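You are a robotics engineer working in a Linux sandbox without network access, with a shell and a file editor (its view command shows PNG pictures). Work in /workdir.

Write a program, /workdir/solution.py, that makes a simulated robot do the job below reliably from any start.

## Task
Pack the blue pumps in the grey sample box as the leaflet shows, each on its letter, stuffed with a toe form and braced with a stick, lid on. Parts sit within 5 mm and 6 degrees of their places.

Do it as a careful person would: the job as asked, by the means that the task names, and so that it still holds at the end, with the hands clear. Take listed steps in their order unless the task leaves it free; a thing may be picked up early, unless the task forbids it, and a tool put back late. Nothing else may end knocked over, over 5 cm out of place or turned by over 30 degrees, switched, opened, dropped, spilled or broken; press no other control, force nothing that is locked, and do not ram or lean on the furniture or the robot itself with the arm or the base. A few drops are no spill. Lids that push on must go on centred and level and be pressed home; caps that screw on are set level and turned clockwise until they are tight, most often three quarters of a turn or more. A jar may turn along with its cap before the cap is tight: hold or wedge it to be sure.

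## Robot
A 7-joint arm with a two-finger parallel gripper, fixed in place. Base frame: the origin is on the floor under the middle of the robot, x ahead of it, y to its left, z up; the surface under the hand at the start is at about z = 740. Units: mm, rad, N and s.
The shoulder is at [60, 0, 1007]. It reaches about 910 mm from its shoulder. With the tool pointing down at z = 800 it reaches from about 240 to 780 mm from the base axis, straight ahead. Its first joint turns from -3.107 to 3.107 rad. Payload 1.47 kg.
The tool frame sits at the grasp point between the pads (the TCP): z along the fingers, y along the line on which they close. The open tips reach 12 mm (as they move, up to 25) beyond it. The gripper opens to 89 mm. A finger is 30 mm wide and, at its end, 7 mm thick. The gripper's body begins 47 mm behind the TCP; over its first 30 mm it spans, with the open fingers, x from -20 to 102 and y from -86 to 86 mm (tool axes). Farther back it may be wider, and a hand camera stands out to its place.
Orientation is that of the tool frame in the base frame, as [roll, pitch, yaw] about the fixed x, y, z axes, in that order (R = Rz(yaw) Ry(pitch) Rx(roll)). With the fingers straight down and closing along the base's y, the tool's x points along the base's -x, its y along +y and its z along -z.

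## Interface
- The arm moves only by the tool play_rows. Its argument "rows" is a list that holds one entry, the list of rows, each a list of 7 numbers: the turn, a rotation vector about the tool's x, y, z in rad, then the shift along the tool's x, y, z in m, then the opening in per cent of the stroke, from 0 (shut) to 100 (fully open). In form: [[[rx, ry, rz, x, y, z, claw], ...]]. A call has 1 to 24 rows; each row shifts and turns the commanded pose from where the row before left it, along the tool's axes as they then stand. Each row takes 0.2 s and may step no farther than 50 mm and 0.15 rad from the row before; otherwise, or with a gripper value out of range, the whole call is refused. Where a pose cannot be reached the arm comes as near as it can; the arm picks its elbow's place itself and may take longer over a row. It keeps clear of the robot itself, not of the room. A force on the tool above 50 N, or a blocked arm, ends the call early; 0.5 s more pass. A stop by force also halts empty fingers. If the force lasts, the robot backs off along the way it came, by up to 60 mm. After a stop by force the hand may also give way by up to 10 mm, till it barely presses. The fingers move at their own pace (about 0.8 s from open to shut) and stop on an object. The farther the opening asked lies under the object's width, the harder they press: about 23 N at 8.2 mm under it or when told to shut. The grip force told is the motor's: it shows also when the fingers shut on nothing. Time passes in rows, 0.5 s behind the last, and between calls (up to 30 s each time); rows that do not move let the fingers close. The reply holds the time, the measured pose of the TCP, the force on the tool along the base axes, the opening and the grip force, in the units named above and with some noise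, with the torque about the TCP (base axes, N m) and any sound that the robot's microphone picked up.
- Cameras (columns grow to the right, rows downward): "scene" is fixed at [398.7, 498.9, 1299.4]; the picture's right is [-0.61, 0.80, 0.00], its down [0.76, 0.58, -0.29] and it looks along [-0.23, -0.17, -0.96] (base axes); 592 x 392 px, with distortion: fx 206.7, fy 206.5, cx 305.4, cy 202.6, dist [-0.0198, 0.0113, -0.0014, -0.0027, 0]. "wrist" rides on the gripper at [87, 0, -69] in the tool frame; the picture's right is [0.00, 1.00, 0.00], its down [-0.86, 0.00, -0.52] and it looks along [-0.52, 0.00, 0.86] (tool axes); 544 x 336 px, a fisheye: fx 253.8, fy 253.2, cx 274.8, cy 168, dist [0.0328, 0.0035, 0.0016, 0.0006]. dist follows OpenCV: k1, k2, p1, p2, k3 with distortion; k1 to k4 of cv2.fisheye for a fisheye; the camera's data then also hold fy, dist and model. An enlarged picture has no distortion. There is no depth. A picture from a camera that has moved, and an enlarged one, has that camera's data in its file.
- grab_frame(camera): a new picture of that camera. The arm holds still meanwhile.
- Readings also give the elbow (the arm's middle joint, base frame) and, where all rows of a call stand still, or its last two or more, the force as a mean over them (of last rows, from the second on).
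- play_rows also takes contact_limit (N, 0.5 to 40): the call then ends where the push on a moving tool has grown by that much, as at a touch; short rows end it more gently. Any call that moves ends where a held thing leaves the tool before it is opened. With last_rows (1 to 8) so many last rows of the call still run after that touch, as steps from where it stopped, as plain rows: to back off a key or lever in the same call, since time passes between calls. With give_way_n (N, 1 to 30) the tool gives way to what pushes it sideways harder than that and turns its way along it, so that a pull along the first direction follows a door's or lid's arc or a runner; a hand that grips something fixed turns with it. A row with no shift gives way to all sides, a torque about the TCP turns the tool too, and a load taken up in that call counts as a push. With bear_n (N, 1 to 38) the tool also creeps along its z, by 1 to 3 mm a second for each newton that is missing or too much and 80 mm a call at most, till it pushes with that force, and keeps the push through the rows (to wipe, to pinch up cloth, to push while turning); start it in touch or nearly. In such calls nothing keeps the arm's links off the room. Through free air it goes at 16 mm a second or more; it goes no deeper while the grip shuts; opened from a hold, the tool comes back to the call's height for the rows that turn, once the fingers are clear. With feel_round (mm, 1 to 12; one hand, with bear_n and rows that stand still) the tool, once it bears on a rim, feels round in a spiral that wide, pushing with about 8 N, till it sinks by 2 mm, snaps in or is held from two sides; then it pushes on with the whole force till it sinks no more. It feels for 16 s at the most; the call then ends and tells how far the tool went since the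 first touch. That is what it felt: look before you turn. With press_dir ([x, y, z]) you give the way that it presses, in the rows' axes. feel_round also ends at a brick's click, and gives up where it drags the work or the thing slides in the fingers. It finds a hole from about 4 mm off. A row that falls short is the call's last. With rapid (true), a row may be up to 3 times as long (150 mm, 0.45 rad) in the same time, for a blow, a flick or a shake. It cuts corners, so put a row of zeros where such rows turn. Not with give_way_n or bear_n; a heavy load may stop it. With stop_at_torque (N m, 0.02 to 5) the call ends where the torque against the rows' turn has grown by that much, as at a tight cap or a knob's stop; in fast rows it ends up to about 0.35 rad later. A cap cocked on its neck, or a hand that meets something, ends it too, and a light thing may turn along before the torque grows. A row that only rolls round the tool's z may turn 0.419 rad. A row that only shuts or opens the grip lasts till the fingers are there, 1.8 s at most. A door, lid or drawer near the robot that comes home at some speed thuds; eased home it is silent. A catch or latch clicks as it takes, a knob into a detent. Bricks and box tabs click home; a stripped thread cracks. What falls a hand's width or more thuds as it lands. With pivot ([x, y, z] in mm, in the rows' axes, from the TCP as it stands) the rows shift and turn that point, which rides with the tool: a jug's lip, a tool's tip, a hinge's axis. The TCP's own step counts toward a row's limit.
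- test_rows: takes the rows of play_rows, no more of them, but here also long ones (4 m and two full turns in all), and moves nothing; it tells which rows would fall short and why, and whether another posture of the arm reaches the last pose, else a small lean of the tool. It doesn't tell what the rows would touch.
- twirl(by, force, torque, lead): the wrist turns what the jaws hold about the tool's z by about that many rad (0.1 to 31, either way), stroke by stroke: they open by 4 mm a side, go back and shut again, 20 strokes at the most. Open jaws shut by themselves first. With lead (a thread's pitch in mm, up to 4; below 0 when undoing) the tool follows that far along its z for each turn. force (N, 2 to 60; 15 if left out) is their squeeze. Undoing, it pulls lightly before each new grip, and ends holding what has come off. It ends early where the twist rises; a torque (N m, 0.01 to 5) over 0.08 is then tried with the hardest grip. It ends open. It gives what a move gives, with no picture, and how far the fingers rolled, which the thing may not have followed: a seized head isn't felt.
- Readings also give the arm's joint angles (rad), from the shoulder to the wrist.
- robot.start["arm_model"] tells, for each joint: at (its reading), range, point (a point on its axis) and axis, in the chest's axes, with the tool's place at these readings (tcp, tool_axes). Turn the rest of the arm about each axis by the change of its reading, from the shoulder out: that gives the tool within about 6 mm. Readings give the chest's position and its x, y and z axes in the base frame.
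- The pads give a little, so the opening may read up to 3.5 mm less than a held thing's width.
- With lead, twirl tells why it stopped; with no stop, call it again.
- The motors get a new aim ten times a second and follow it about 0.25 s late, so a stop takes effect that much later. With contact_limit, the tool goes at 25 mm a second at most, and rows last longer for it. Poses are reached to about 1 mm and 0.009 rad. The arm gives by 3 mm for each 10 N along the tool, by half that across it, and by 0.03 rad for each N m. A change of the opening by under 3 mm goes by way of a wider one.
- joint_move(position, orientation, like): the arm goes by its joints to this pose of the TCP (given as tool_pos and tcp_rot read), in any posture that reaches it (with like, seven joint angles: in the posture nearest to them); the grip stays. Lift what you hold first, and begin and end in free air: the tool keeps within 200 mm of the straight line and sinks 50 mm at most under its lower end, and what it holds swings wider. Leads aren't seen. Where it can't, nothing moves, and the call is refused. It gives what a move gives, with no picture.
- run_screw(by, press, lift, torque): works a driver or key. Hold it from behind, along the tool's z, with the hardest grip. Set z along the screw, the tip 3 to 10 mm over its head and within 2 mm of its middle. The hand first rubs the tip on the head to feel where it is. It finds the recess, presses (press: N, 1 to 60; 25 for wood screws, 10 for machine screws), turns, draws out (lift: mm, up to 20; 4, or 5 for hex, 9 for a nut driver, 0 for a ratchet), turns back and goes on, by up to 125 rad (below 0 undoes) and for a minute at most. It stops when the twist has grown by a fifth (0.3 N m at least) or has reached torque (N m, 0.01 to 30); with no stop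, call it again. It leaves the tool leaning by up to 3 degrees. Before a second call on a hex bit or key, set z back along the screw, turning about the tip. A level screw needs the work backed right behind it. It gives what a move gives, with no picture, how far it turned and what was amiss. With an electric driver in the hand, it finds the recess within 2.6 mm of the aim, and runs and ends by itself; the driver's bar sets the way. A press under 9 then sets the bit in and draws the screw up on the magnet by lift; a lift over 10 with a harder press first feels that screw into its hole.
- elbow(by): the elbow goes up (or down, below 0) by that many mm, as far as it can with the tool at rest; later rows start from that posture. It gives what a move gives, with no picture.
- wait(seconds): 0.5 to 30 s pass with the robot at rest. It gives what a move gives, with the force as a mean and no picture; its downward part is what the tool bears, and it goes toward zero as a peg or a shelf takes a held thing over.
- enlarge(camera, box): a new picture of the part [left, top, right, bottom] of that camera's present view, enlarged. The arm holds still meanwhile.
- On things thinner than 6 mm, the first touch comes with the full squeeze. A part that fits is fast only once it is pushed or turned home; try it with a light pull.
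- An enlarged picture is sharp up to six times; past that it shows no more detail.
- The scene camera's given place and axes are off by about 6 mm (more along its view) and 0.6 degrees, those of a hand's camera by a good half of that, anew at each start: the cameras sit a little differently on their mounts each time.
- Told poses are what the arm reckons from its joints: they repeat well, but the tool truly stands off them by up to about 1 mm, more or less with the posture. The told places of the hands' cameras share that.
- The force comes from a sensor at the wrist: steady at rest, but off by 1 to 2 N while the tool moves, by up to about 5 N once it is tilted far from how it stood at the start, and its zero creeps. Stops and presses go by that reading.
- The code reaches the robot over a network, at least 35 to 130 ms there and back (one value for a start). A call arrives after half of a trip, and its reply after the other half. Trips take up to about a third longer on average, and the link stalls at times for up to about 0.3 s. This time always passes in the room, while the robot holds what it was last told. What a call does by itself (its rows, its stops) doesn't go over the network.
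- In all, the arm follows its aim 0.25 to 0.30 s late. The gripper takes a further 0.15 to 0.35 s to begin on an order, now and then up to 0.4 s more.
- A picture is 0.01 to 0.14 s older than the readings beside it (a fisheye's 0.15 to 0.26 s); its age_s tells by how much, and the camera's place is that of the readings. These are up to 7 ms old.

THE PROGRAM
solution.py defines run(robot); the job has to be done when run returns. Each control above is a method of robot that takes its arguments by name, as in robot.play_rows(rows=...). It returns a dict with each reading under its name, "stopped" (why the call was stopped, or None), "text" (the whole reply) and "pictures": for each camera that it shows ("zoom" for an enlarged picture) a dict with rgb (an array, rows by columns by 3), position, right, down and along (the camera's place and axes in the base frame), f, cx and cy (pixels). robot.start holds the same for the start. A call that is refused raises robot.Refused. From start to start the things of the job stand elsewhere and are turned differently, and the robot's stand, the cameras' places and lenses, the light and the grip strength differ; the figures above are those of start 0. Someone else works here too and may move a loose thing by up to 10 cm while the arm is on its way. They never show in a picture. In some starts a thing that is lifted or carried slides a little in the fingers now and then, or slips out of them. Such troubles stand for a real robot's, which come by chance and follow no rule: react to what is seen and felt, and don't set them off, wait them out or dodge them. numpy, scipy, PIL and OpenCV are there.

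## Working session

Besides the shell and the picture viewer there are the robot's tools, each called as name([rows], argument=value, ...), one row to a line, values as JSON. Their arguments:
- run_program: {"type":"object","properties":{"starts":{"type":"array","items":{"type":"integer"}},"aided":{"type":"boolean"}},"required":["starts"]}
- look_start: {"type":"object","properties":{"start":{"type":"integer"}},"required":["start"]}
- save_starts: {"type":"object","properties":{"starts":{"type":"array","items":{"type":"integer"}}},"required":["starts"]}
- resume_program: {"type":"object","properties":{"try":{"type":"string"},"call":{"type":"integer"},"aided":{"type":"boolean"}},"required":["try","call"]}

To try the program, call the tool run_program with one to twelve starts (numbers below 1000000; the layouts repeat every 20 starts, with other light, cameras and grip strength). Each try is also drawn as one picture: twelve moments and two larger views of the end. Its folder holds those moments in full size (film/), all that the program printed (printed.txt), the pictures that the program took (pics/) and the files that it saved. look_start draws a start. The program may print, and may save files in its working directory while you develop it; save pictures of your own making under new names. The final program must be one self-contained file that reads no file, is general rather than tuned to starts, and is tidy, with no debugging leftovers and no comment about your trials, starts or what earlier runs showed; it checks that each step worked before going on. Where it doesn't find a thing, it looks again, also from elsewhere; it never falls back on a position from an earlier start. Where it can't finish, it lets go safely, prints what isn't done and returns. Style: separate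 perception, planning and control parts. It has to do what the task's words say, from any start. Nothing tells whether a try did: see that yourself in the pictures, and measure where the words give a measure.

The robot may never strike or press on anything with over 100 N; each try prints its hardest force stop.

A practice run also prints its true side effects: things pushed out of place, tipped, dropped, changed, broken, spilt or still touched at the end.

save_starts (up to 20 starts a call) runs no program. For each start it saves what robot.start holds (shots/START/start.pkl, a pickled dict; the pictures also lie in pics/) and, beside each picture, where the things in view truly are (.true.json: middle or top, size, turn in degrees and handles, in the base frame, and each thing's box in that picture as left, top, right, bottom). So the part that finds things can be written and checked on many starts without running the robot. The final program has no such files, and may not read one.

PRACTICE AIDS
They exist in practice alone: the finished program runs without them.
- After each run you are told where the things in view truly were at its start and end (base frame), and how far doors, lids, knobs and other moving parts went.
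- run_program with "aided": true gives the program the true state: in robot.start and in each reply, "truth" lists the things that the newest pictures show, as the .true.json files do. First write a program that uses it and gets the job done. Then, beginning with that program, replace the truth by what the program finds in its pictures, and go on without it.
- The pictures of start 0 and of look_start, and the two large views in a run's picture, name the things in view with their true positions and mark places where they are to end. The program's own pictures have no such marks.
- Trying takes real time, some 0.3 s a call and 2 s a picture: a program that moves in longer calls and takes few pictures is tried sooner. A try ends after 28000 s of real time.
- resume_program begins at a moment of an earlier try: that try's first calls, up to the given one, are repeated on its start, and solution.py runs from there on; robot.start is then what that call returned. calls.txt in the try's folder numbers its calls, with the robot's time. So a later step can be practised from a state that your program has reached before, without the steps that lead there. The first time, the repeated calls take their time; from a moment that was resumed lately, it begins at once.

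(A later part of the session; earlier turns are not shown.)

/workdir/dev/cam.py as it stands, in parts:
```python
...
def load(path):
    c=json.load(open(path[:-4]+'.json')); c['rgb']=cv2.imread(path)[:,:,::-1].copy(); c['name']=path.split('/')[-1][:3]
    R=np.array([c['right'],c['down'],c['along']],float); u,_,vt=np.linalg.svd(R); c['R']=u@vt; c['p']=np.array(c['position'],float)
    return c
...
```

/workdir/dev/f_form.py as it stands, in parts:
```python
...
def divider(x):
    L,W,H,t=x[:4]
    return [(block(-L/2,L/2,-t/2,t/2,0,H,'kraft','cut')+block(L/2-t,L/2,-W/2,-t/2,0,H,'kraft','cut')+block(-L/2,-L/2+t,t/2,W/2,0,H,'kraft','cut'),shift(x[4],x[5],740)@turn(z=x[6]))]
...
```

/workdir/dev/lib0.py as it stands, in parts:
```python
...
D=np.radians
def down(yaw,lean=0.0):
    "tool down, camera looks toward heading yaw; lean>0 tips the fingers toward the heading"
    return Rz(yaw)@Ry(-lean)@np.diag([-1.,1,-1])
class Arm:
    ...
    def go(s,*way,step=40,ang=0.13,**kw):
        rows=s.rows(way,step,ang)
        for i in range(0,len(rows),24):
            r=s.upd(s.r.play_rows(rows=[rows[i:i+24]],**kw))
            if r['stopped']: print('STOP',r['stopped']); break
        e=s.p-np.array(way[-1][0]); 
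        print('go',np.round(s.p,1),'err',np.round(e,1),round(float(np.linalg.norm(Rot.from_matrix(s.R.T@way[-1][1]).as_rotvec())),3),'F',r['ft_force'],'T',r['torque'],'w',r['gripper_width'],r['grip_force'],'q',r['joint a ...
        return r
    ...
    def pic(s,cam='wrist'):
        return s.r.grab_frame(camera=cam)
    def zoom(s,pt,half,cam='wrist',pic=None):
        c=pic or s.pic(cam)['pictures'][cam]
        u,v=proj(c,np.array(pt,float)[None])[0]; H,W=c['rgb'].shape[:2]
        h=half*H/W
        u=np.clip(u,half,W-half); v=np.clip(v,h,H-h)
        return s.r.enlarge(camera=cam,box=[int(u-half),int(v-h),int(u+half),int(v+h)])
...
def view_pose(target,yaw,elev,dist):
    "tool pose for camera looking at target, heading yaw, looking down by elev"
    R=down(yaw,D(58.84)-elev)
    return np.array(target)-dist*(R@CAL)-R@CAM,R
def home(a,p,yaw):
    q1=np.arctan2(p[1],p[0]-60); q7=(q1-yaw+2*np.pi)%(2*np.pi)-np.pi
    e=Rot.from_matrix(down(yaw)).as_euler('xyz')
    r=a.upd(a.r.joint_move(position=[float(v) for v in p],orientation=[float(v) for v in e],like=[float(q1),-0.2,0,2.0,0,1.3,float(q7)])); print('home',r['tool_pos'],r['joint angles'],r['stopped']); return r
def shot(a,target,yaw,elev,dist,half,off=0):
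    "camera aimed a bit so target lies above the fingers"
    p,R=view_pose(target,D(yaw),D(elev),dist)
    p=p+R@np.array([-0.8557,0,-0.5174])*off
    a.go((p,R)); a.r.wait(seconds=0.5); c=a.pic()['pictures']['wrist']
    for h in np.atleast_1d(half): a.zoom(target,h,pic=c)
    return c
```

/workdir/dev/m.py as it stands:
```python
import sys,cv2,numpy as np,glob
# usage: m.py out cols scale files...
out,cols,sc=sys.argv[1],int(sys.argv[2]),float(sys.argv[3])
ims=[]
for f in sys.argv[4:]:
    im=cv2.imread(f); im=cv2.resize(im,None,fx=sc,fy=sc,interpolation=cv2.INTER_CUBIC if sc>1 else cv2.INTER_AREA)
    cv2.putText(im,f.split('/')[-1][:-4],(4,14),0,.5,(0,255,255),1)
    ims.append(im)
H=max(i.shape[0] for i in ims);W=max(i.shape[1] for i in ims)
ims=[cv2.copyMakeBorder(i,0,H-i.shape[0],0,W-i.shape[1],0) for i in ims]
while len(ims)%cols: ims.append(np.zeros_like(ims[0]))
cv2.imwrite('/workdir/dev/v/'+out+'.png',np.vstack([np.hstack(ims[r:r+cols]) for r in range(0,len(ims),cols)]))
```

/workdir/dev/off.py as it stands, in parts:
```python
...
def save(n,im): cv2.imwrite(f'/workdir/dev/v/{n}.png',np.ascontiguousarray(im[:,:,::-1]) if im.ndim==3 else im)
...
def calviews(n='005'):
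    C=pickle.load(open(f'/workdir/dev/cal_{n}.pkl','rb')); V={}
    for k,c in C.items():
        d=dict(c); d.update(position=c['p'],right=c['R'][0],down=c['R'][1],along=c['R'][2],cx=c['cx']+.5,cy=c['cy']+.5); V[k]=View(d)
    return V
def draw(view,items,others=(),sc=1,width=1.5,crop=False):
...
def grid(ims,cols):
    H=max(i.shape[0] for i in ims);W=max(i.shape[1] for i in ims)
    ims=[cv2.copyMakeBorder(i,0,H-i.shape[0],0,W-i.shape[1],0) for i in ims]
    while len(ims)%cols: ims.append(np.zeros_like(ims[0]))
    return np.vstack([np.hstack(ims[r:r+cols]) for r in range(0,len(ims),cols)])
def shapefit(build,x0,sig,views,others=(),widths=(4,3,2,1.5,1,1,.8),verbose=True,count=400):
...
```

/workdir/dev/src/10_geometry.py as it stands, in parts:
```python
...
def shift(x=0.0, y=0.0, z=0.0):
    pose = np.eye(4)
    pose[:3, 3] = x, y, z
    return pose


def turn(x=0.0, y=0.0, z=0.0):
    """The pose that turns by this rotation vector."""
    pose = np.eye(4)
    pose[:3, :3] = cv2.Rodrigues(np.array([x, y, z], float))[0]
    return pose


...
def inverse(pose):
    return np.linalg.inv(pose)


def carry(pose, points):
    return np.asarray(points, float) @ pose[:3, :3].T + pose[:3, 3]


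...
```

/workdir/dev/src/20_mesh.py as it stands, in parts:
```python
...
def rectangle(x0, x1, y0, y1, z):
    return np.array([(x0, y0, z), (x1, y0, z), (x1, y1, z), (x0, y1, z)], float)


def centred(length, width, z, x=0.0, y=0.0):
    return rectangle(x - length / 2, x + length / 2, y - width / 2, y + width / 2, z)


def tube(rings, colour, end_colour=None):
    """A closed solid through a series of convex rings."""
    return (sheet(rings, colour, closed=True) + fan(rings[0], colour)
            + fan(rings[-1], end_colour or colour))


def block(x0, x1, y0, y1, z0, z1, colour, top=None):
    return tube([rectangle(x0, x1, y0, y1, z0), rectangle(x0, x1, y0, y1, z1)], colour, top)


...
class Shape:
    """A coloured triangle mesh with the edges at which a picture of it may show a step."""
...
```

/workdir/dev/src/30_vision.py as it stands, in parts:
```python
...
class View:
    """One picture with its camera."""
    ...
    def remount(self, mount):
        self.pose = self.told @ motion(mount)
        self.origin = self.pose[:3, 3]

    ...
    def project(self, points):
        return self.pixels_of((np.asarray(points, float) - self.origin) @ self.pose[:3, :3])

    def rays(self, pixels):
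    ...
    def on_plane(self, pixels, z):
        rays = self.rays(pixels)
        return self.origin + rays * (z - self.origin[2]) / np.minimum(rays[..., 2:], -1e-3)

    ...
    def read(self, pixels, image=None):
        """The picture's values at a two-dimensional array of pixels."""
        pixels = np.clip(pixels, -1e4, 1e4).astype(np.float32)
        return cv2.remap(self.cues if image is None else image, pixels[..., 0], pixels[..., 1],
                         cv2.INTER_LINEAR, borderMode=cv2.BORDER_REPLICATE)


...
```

View /workdir/dev/v/a.png

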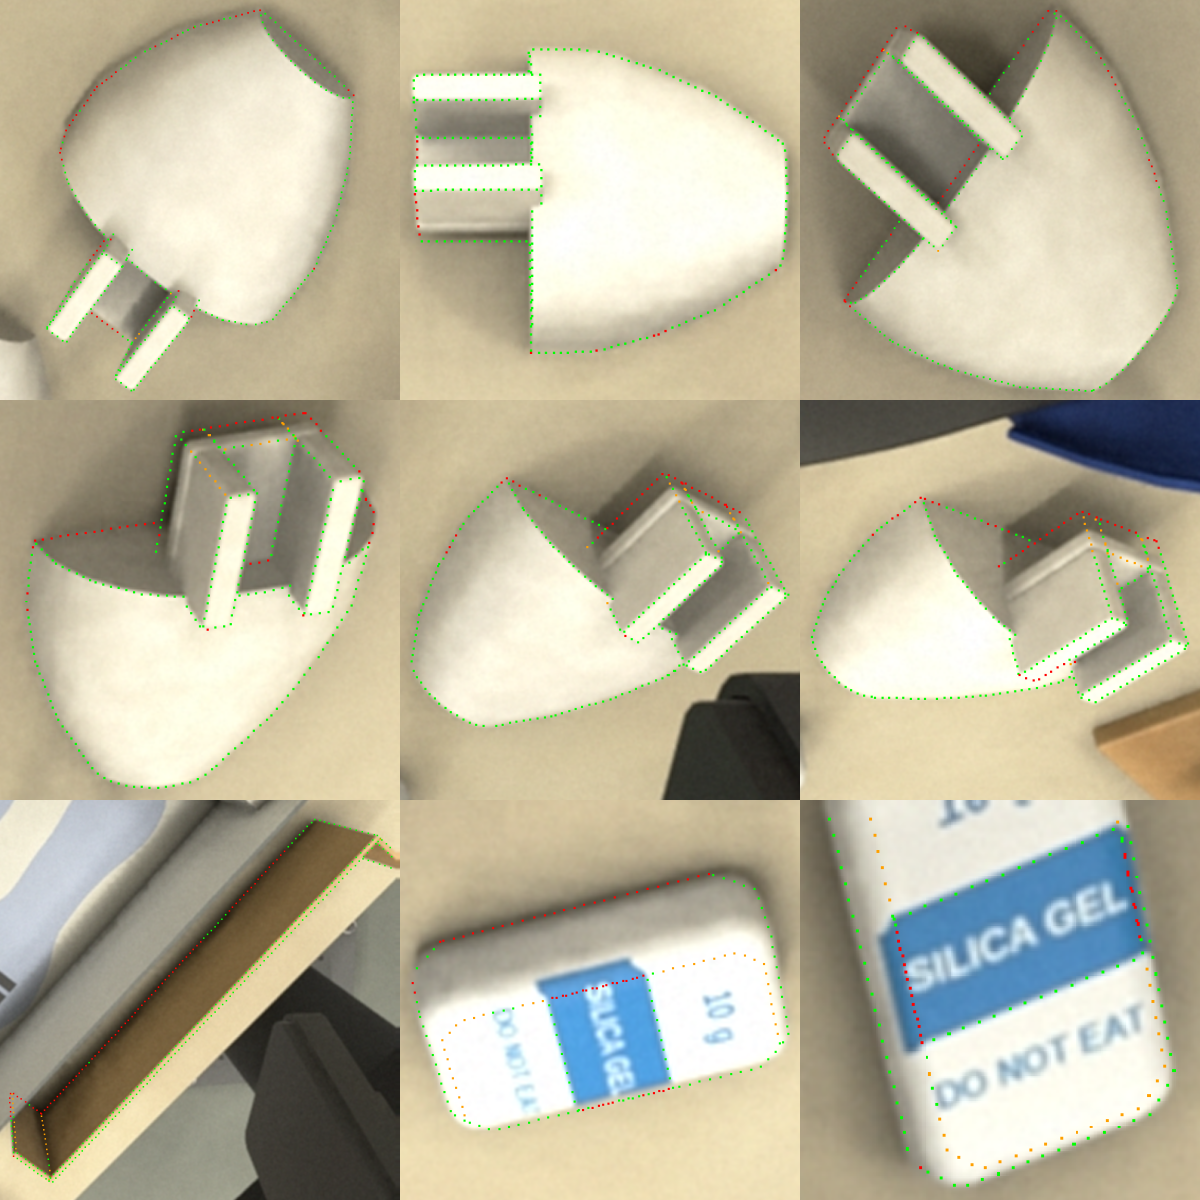

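```bash
cd /workdir
cat > dev/e4.py <<'E'
def run(robot):
    a=Arm(robot)
    home(a,[450,-100,1050],D(-90))
    a.go(([420,0,1050],down(D(-20))))
    for y,z in ((-135,940),(0,940),(135,940),(-135,1020)):
        t=[722+(z-963)*.5,y,z]
        p,R=view_pose(t,D(-12),D(27),215); a.go((p,R)); c=a.pic()['pictures']['wrist']; a.zoom(t,68,pic=c)
    a.go(([420,0,1050],down(D(-20))))
    for t,yaw,el,d in (([730,260,780],-30,50,380),([730,260,780],-70,60,380),([730,260,780],-100,65,380),([486,314,760],-90,85,400),([486,314,760],-150,70,400),([486,314,760],-240,65,400),([690,-260,780],70,60,380),([690,-260,780],100,70,380),([690,-260,780],20,50,380)):
        if yaw==70: a.go(([420,-100,1100],down(D(120))))
        shot(a,t,yaw,el,d,[130,60] if t[0]>600 else 150,20)
E
cat dev/lib0.py dev/e4.py > solution.py
```

```text
(no output)
```

run_program(starts=[16], aided=true)

```text
start 16: the program ran to its end; ended at 56 s after 58 calls; force stops 0; side effects: none; picture: runs/007_start16/film.png
truly, at the start (base frame, mm): sample box middle [505.0, 15.0, 787.0], turned -90.0 degrees; sample box lid middle [486.0, 314.0, 756.0], turned -6.0 degrees; box divider middle [361.0, 6.0, 775.0], turned -89.0 degrees; left blue pump middle [468.0, -314.0, 781.0], turned -180.0 degrees; pulp toe form middle [575.0, -245.0, 755.0], turned -170.0 degrees; shoe stick middle [666.0, -283.0, 759.0], turned 161.0 degrees; right blue pump middle [379.0, -314.0, 781.0], turned -180.0 degrees; pulp toe form middle [562.0, -329.0, 755.0], turned -180.0 degrees; shoe stick middle [706.0, -297.0, 759.0], turned 161.0 degrees; drying sachet middle [550.0, -403.0, 748.0], turned -69.0 degrees; heel tip carton middle [744.0, 319.0, 752.0], turned 160.0 degrees; leaflet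 middle [722.0, 0.0, 963.0], turned -90.0 degrees; stick rest middle [685.0, -290.0, 750.0], turned -109.0 degrees
truly, at the end (base frame, mm): sample box middle [505.0, 15.0, 787.0], turned -90.0 degrees; sample box lid middle [486.0, 314.0, 756.0], turned -6.0 degrees; box divider middle [361.0, 6.0, 775.0], turned -89.0 degrees; left blue pump middle [468.0, -314.0, 781.0], turned -180.0 degrees; pulp toe form middle [575.0, -245.0, 755.0], turned -170.0 degrees; shoe stick middle [666.0, -283.0, 759.0], turned 161.0 degrees; right blue pump middle [379.0, -314.0, 781.0], turned -180.0 degrees; pulp toe form middle [562.0, -329.0, 755.0], turned -180.0 degrees; shoe stick middle [706.0, -297.0, 759.0], turned 161.0 degrees; drying sachet middle [550.0, -403.0, 748.0], turned -69.0 degrees; stick rest middle [685.0, -290.0, 750.0], turned -109.0 degrees; leaflet middle [722.0, 0.0, 963.0], turned -90.0 degrees; flannel middle [456.0, -593.0, 757.0], its own corners [[350.0, -578.0, 742.0], [440.0, -631.0, 742.0], [558.0, -621.0, 741.0], [480.0, -529.0, 741.0]], 23% lying open
0.0] T [0.01, -0.01, 0.0] w 88.9 0.1 q [-0.005, -0.403, 0.009, 2.199, -0.003, 1.346, -2.784]
go [ 631.5 -118.1 1024.4] err [ 0.5  0.  -0.5] 0.008 F [0.2, -0.9, -0.3] T [0.09, 0.0, 0.06] w 88.9 0.0 q [1.518, -0.721, -1.447, 2.002, -1.094, 0.874, -2.435]
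go [ 630.1   16.7 1025.3] err [-0.9 -0.2  0.4] 0.008 F [0.0, -0.3, -0.3] T [0.02, -0.03, 0.02] w 88.9 0.0 q [1.702, -0.567, -1.421, 2.047, -1.079, 0.871, -2.166]
go [ 630.3  151.3 1024.9] err [-0.7 -0.6  0. ] 0.002 F [0.4, -0.4, -0.3] T [0.03, 0.02, 0.01] w 88.9 0.0 q [2.162, -0.459, -1.627, 1.923, -1.028, 0.946, -1.969]
go [ 673.  -117.2 1104.8] err [ 2.   0.9 -0.1] 0.009 F [0.1, -0.4, -0.4] T [0.04, -0.01, 0.03] w 88.9 0.0 q [1.723, -0.681, -1.497, 1.693, -0.965, 1.037, -2.571]
go [4.2020e+02 2.0000e-01 1.0491e+03] err [ 0.2  0.2 -0.9] 0.007 F [0.0, -0.2, 0.0] T [0.03, 0.0, 0.0] w 88.9 0.1 q [1.253, -0.784, -0.878, 2.164, -0.581, 1.546, -2.231]
go [ 617.1  324.7 1029.9] err [ 1.7 -1.5  0.8] 0.007 F [-0.1, -0.1, 0.0] T [0.01, -0.02, 0.0] w 88.9 0.1 q [0.941, 0.644, -0.62, 1.086, 0.237, 1.422, -2.201]
go [ 647.2  330.2 1036.2] err [-53.  -11.6 -12.1] 0.456 F [-0.2, 0.0, 0.0] T [0.0, -0.03, 0.0] w 88.9 0.0 q [0.632, 1.007, -0.497, 0.344, 0.349, 1.782, -1.916]
go [ 646.8  330.5 1034.8] err [-94.2   8.1 -20.1] 0.968 F [-0.1, 0.0, -0.2] T [0.01, -0.02, 0.0] w 88.9 0.1 q [0.642, 0.997, -0.501, 0.374, 0.347, 1.772, -1.902]
go [ 485.7  281.3 1060. ] err [-0.3  0.   0.1] 0.009 F [0.0, -0.2, -0.2] T [0.05, 0.02, 0.01] w 88.9 0.1 q [1.073, -0.08, -0.632, 1.948, 0.419, 1.086, -1.3]
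go [ 526.2  336.9 1057.5] err [ 0.4 -0.1 -0.7] 0.005 F [-0.3, -0.1, -0.3] T [0.01, -0.05, -0.01] w 88.9 0.0 q [1.185, 0.209, -0.621, 1.62, 0.115, 1.161, 0.026]
go [ 521.8  252.  1052.8] err [-0.1  0.2 -0.2] 0.005 F [-0.1, -0.4, 0.0] T [0.06, -0.01, 0.0] w 88.9 0.1 q [1.216, 0.215, -0.761, 1.6, 0.047, 1.381, 1.506]
go [ 420.2  -98.9 1101. ] err [0.2 1.1 1. ] 0.005 F [-0.2, 0.1, -0.3] T [-0.01, -0.02, 0.0] w 88.9 0.1 q [0.998, -0.672, -0.864, 1.974, -0.499, 1.639, 1.267]
go [ 633.  -317.2 1054.6] err [-27.2  24.6   6.3] 0.093 F [0.1, -0.2, -0.2] T [0.03, 0.03, 0.0] w 88.9 0.1 q [2.489, -1.0, -2.248, 0.358, -0.78, 1.894, 1.463]
go [ 639.5 -312.9 1053.9] err [-57.3 -14.3  -5.5] 0.406 F [0.1, -0.3, -0.2] T [0.02, 0.03, -0.01] w 88.9 0.1 q [2.487, -0.979, -2.278, 0.408, -0.764, 1.862, 1.429]
go [ 564.3 -305.4 1028.9] err [-1.3 -0.1 -0.2] 0.007 F [0.2, 0.1, 0.0] T [-0.02, 0.04, 0.0] w 88.9 0.0 q [1.691, -0.569, -1.967, 1.487, -0.436, 1.302, 2.515]
```

```bash
cd /workdir; P=runs/007_start16/pics; ls $P | grep zoom.png | tr '\n' ' '; python3 dev/m.py a 2 1.5 $(ls $P/*zoom.png | head -4); python3 dev/m.py b 5 0.6 $(ls $P/*zoom.png | tail -n +5)
```

```text
007_zoom.png 010_zoom.png 013_zoom.png 017_zoom.png 023_zoom.png 024_zoom.png 028_zoom.png 029_zoom.png 034_zoom.png 035_zoom.png 039_zoom.png 044_zoom.png 049_zoom.png 055_zoom.png 056_zoom.png 060_zoom.png 061_zoom.png 066_zoom.png 067_zoom.png 
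```

View /workdir/dev/v/a.png

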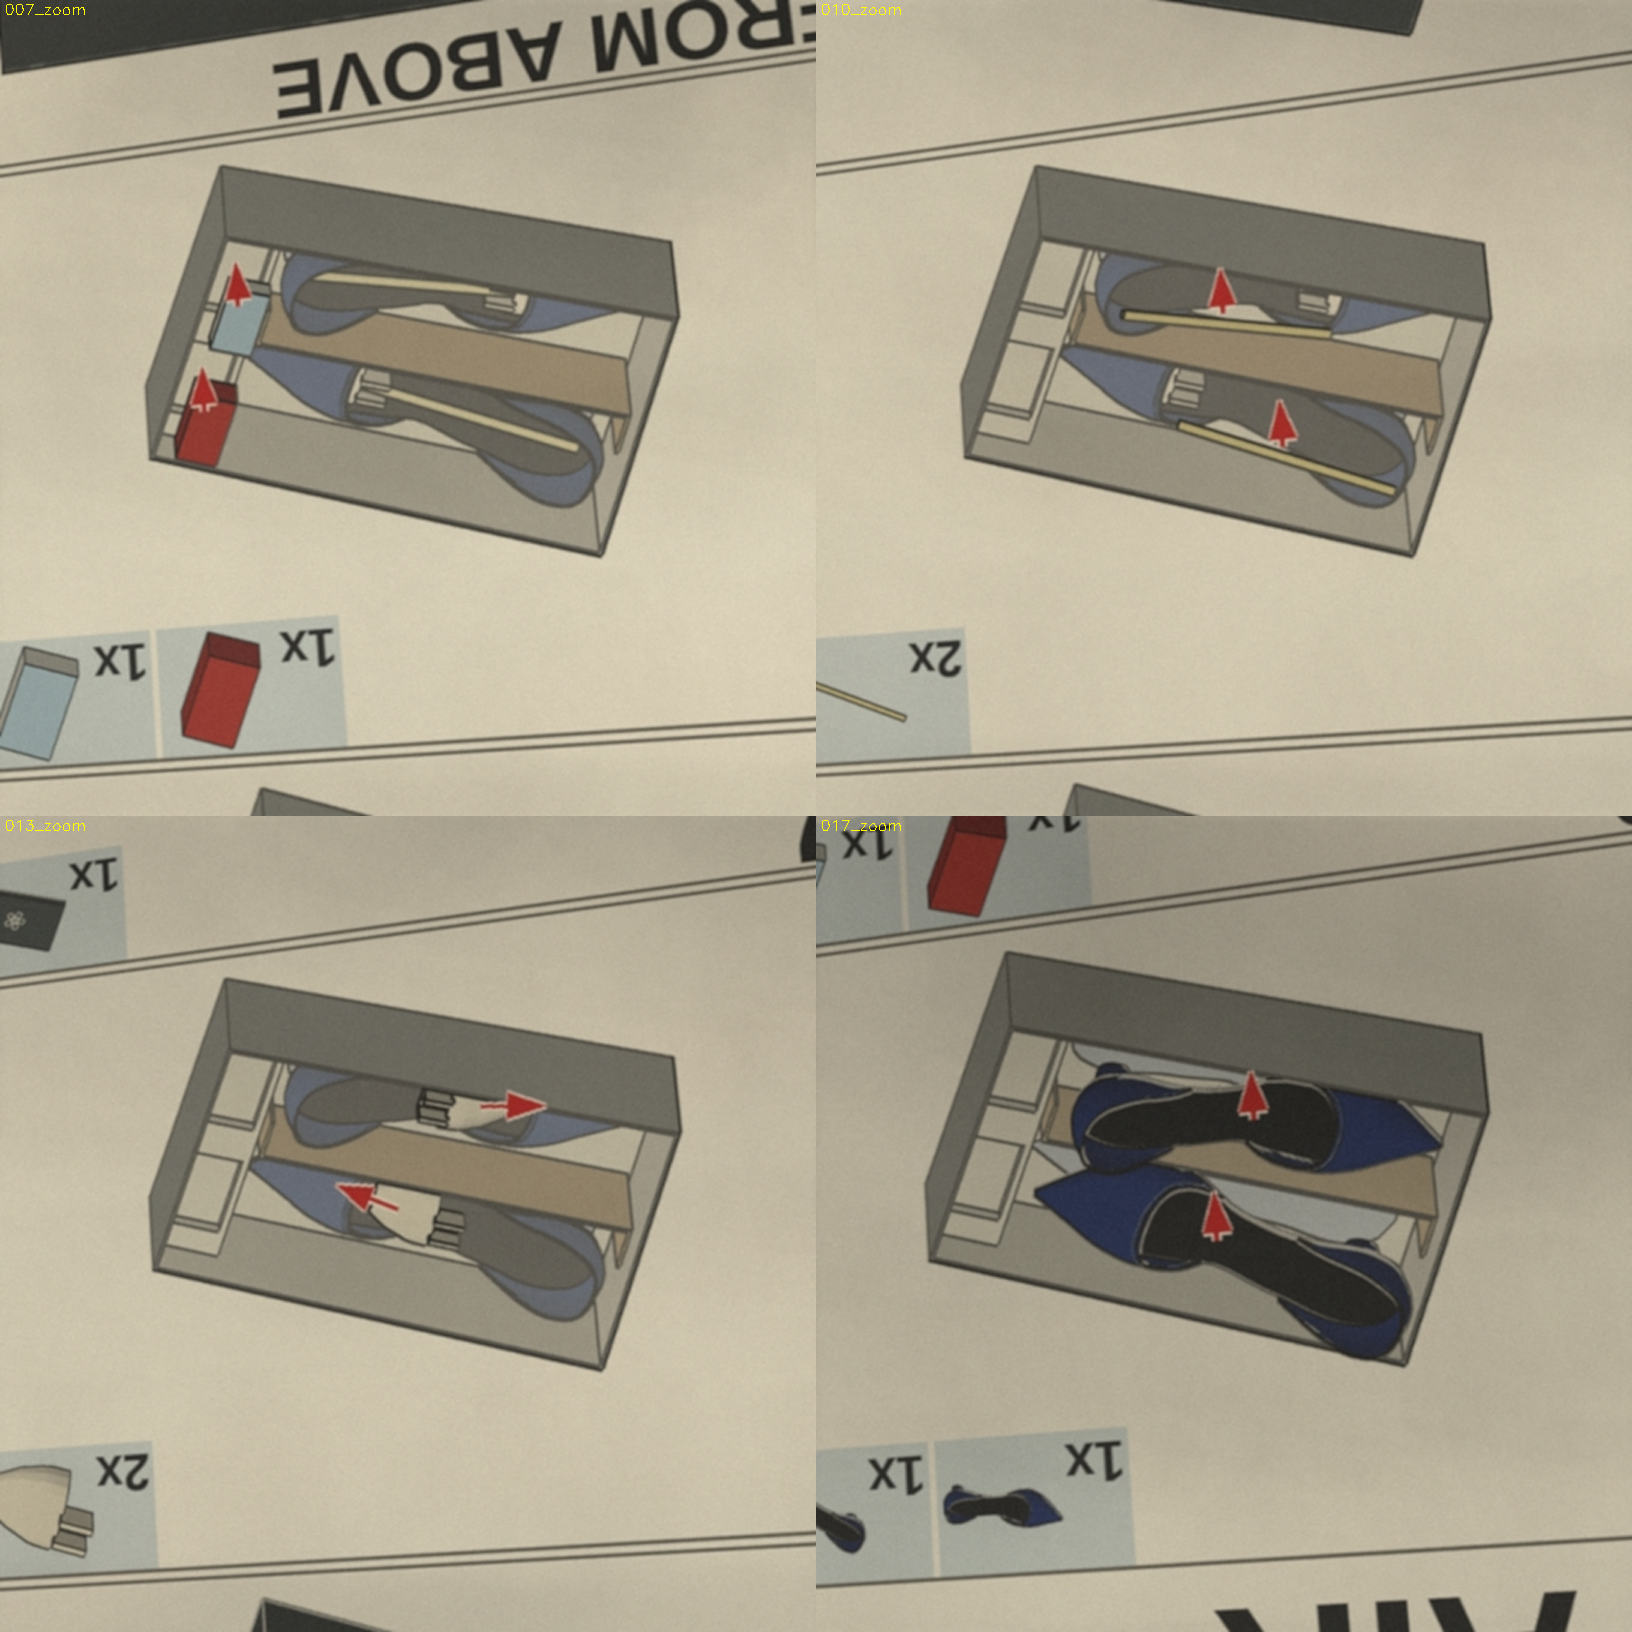

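View /workdir/dev/v/b.png

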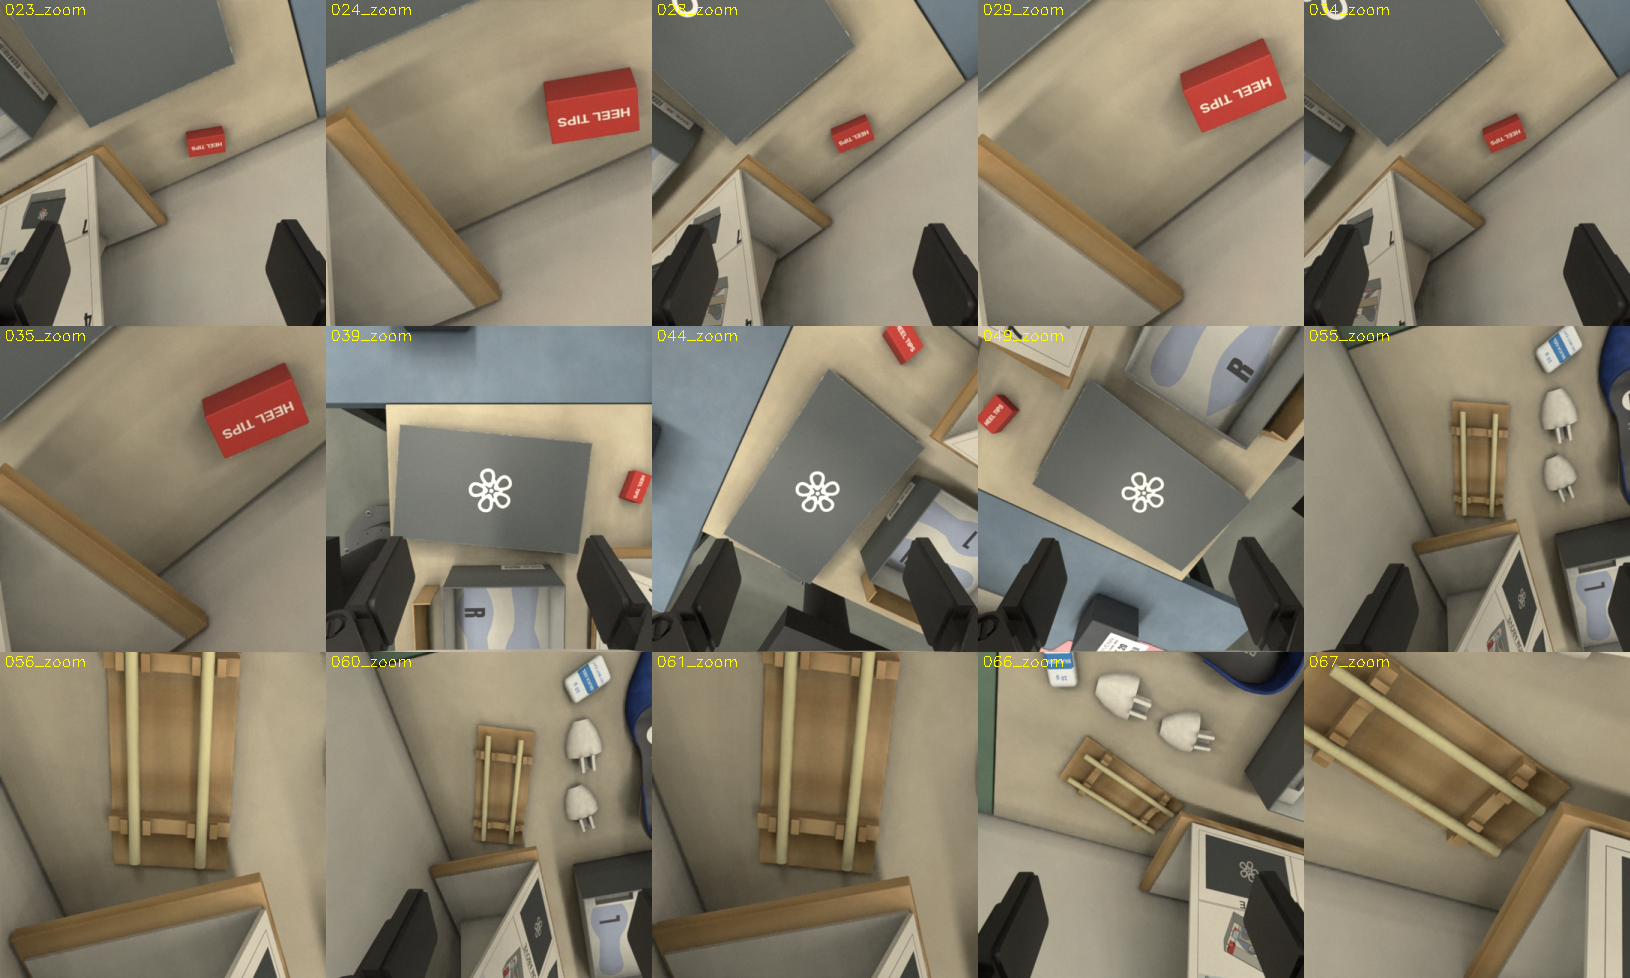

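```bash
cd /workdir; cat > dev/f_leaf.py <<'E'
exec(open('/workdir/dev/off.py').read())
from scipy.optimize import least_squares
P3=np.array([(158,-92,0),(-158,-92,0),(158,-92,94),(-158,-92,94),(158,92,94),(-158,92,94),(158,92,0)],float)
uv=(np.array([(220,166),(671,242),(227,237),(679,318),(150,459),(602,556),(145,384)])+.5)/1.5-.5
def pr(m,P): M=np.r_[m,1].reshape(3,4); q=np.c_[P,np.ones(len(P))]@M.T; return q[:,:2]/q[:,2:]
m=np.r_[np.linalg.lstsq(np.c_[P3,np.ones(7)],uv,rcond=None)[0].T.ravel(),0,0,0]
r=least_squares(lambda m:(pr(m,P3)-uv).ravel(),m); m=r.x; print(r.fun)
ims=[]
for n,dx in (('007',(0,0)),('010',(-.8,.6))):
    im=cv2.imread(f'runs/007_start16/pics/{n}_zoom.png')[:,:,::-1]; S=5
    big=cv2.resize(im,None,fx=S,fy=S,interpolation=cv2.INTER_CUBIC)
    def line(P,c):
        q=((pr(m,np.array(P,float))+dx+.5)*S*16).astype(np.int32); cv2.polylines(big,[q],False,c,1,cv2.LINE_AA,4)
    line([*centred(316,184,94),centred(316,184,94)[0]],(0,255,0))
    for s in (1,-1): line([*centred(36,58,61,133,42*s),centred(36,58,61,133,42*s)[0]],(0,255,0))
    line([(106.5,-27,72),(106.5,0,72),(-152.5,0,72),(-152.5,27,72)],(255,0,255)); line([(106.5,0,72),(106.5,0,2),(-152.5,0,2),(-152.5,0,72)],(255,0,255))
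    FX,FY,FZ=[float(v) for v in sys.argv[1:4]]; SX,SY,SZ=[float(v) for v in sys.argv[4:7]]
    for T,sg in ((shift(-23,45.5,2),1),(shift(-23,-45.5,2)@turn(z=np.pi),-1)):
        F=T@shift(FX,FY*sg,FZ)
        for s in (1,-1): line(carry(F,[(-30,9*s,30.5),(-10,9*s,30.5),(-10,5*s,30.5),(-30,5*s,30.5),(-30,9*s,30.5),(-30,9*s,13)]),(255,0,0))
        K=T@shift(SX,SY*sg,SZ)@turn(y=rad(9)); line(carry(K,[(-75,0,0),(75,0,0)]),(0,0,255))
        line(carry(T,[(-118,0,82),(-114,16,81.6),(-104,25,79),(-86,29.7,70),(-65,26.8,56.6),(-46,23.5,36.7)]),(0,255,255)); line(carry(T,[(122,0,10.6),(110,-sg,15.5),(49.9,-4.6*sg,37.8)]),(0,255,255))
    ims.append(big[150*S:350*S,150*S:430*S])
save('a',np.vstack(ims))
E
python3 dev/f_leaf.py 54 -4 5.5 -37 -2 39
```

```text
[ 0.46 -0.25 -0.24 -0.3  -0.35  0.17  0.14  0.37  0.1  -0.49  0.1  -0.07 -0.2   0.57]
```

View /workdir/dev/v/a.png

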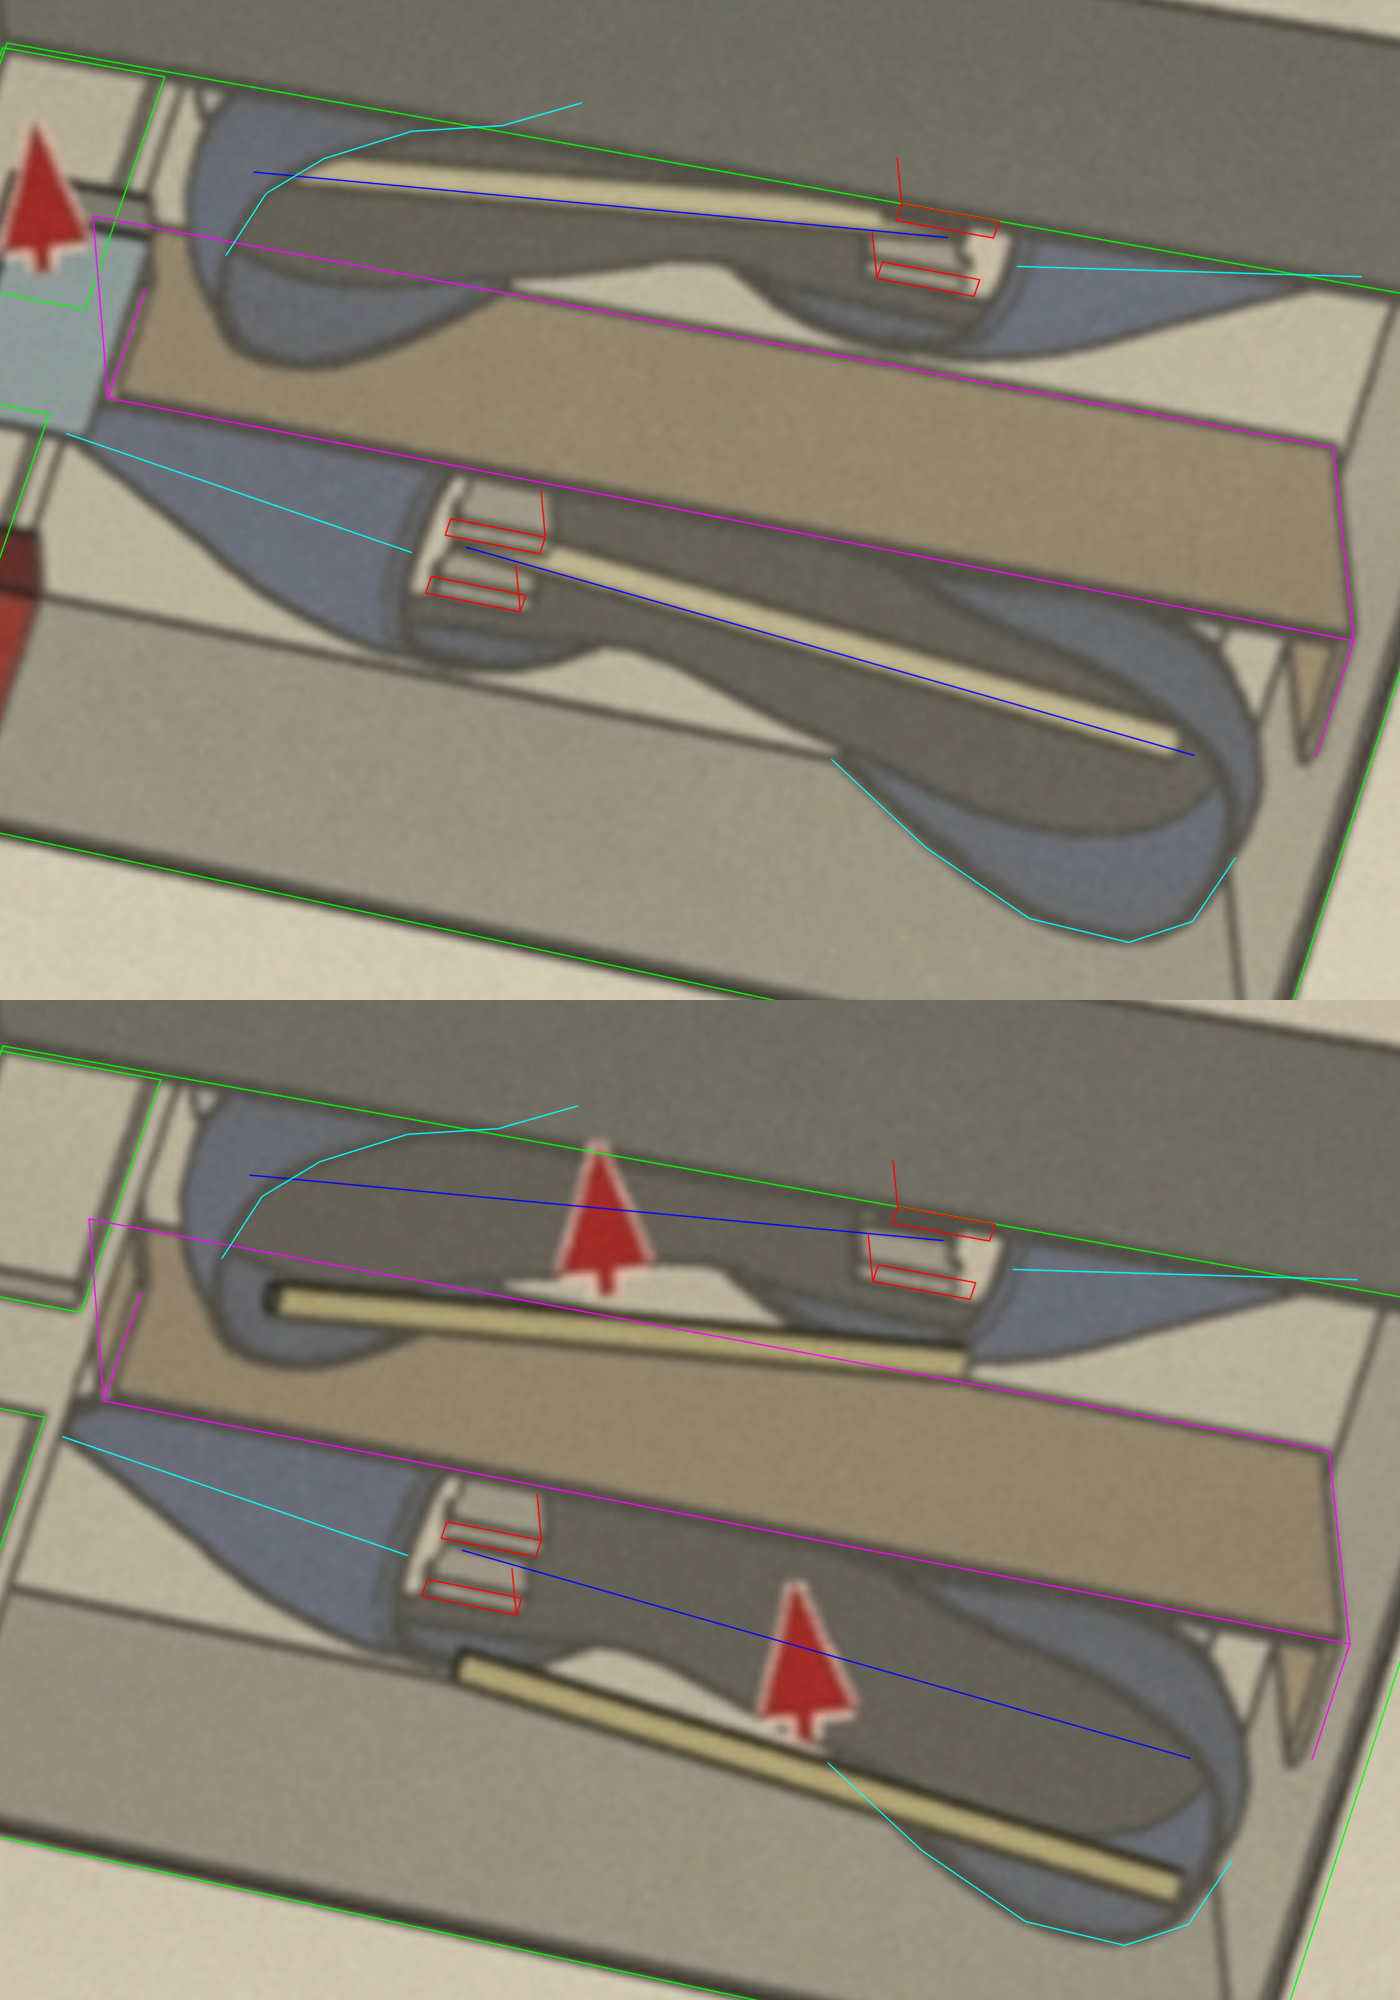

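```bash
cd /workdir
cat > dev/f_st.py <<'E'
exec(open('/workdir/dev/off.py').read())
V=calviews(); mount=np.array([-2.83,5.54,-9.17,.0018,.0042,.005])
def v7(n,run='007',kind='zoom'):
    c=pic(f'runs/{run}_start16/pics/{n}_{kind}.png'); c['cx']+=.5*(kind=='zoom'); c['cy']+=.5*(kind=='zoom'); return View(c,mount)
W={n:v7(n) for n in '023 024 028 029 039 044 049 055 056 060 066 067'.split()}
def tri(obs):
    A=np.zeros((3,3));b=np.zeros(3)
    for v,uv in obs: d=v.rays(np.array(uv,float)); M=np.eye(3)-np.outer(d,d); A+=M; b+=M@v.origin
    X=np.linalg.solve(A,b); return X,[round(float(np.linalg.norm(v.project(X)-uv)),1) for v,uv in obs]
s=1/.6
print('shelf L front',tri([(W['023'],np.array([104,146])*s),(W['044'],np.array([932-652,437-326])*s),(W['049'],np.array([1070-978,386-326])*s)]))
print('shelf R front',tri([(W['055'],np.array([1516-1304,521-326])*s),(W['066'],np.array([1182-978,813-652])*s)]))
print('shelf R back',tri([(W['055'],np.array([1413-1304,540-326])*s),(W['066'],np.array([1140-978,886-652])*s)]))
print('wall',W['023'].on_plane(np.array([[318,117],[200,170]])*s,740),W['066'].on_plane(np.array([[5,815-652]])*s,740))
print('table corner',W['039'].on_plane(np.array([[386-326,405-326]])*s,740), V['082'].on_plane(np.array([[965-888,751-408]])/.75,740))
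def st(x):
    xs,ys,z0,z1,xw=x
    return [(block(xs,xw,-ys,ys,z0,z1,'wood')+fan(rectangle(650,793,-210,210,z1+.5),'paper'),np.eye(4))]
vs=[W[n] for n in '023 024 028 029 044 049 055 056 066 067'.split()]+[V[n] for n in ('006','015','020','024','033')]
x=shapefit(st,[642,222,802,820,798],[5,5,5,3,3],vs,widths=(6,4,2,1)); print('shelf',x)
ims=[draw(W['023'],[(Shape(p),T) for p,T in st(x)])]
def rest(x):
    L,Wd,t,bx,bw,bz,sy,r,sz,sl=x[:10]; T=shift(x[10],x[11],740)@turn(z=x[12])
    p=block(-L/2,L/2,-Wd/2,Wd/2,0,t,'wood')
    for s in (1,-1): p+=block(s*bx-bw,s*bx+bw,-Wd/2,Wd/2,t,bz,'wood')
    a=np.linspace(0,2*np.pi,12,endpoint=False)
    k=tube([np.c_[a*0+e,r*np.cos(a),r*np.sin(a)] for e in (-sl,sl)],'cane')
    return [(p,T),(k,T@shift(0,sy,sz)),(k,T@shift(0,-sy,sz))]
vs=[W[n] for n in '055 056 060 066 067'.split()]+[V[n] for n in ('044','077','088')]
x=shapefit(rest,[170,76,4,50,4,14,21,3.5,19,75,685.5,-290,rad(-109)],[1,1,2,4,2,3,1,.5,.5,1,1,1,.02],vs,widths=(3,2,1,1)); print('rest',x)
ims+=[draw(W['056'],[(Shape(p),T) for p,T in rest(x)])]
def lid(x): return [(block(-x[0]/2,x[0]/2,-x[1]/2,x[1]/2,0,x[2],'charcoal'),shift(x[3],x[4],740)@turn(z=x[5]))]
print('lid',shapefit(lid,[325,193,32,486,314,rad(-6)],[1,1,1,2,2,.02],[W[n] for n in '023 028 039 044 049'.split()],widths=(3,2,1,1),verbose=False))
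# fingers
c=pic('runs/005_start16/pics/000_wrist.png'); S=pickle.load(open('shots/16/start.pkl','rb')); T=shift(*S['tool_pos']); T[:3,:3]=Rotation.from_euler('xyz',S['tcp_rot']).as_matrix()
CAM=inverse(T)@View(c).told; print(CAM.round(4).tolist())
vs=[v7(n) for n in '039 044 049 023'.split()]+[v7(n,'005','wrist') for n in '005 014 019 023 032'.split()]+[v7(n,'005') for n in '006 015 020 033'.split()]
for v in vs: v.told=CAM.copy(); v.remount(mount)
def fing(x):
    hw,tip,y0,t,ch,back,rw,rz,rt,dx,dy=x
    p=[]
    for s in (1,-1):
        o=np.array([(-hw,back),(-hw,tip-ch),(ch-hw,tip),(hw-ch,tip),(hw,tip-ch),(hw,back)])
        p+=tube([np.c_[o[:,0]+dx,o[:,0]*0+s*y+dy,o[:,1]] for y in (y0,y0+t)],'hand')
        p+=block(dx-rw,dx+rw,*sorted((s*(y0+t)+dy,s*(y0+rt)+dy)),back-8,rz,'hand')
    return [(p,np.eye(4))]
x=shapefit(fing,[15,12,44.45,7,2,-27,8,2,14,0,0],[1,1,1,1,1,3,3,4,1,1,1],vs,widths=(3,2,1,1,.5)); print('finger',x)
ims+=[draw(vs[0],[(Shape(p),T) for p,T in fing(x)]),draw(vs[4],[(Shape(p),T) for p,T in fing(x)])]
save('a',grid(ims,2))
E
python3 dev/f_st.py
```

```text
shelf L front (array([649.16, 221.07, 811.08]), [4.2, 1.0, 3.0])
shelf R front (array([ 648.55, -222.26,  810.99]), [0.0, 0.0])
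shelf R back (array([ 799.82, -225.19,  808.37]), [3.4, 3.1])
wall [[794.74 468.43 740.  ]
 [795.52 287.79 740.  ]] [[ 802.08 -482.46  740.  ]]
table corner [[298.71 465.92 740.  ]] [[ 298.46 -466.47  740.  ]]
6 4667 med 2.2 inl 0.35
4 4591 med 0.7 inl 0.55
2 4589 med 0.36 inl 0.68
1 4593 med 0.28 inl 0.67
shelf [647.71 225.11 808.93 819.43 797.46]
3 5825 med 0.48 inl 0.77
2 5857 med 0.2 inl 0.92
1 5861 med 0.19 inl 0.93
1 5855 med 0.19 inl 0.93
rest [ 171.49   76.28    3.6    49.98    4.95   15.04   21.03    3.33   19.7    74.88  685.35 -289.86   -1.9 ]
lid [324.76 192.47  30.33 485.42 313.48  -0.1 ]
[[0.0005, -0.8562, -0.5166, 87.6002], [1.0, 0.0011, -0.0009, -0.0207], [0.0014, -0.5166, 0.8562, -67.2], [0.0, 0.0, 0.0, 1.0]]
3 4587 med 0.96 inl 0.5
2 4591 med 0.42 inl 0.62
1 4593 med 0.26 inl 0.7
1 4578 med 0.18 inl 0.7
0.5 4592 med 0.1 inl 0.71
finger [ 15.54  12.26  44.88   6.69   1.75 -26.83   7.42   1.26  13.71   0.43  -0.2 ]
```

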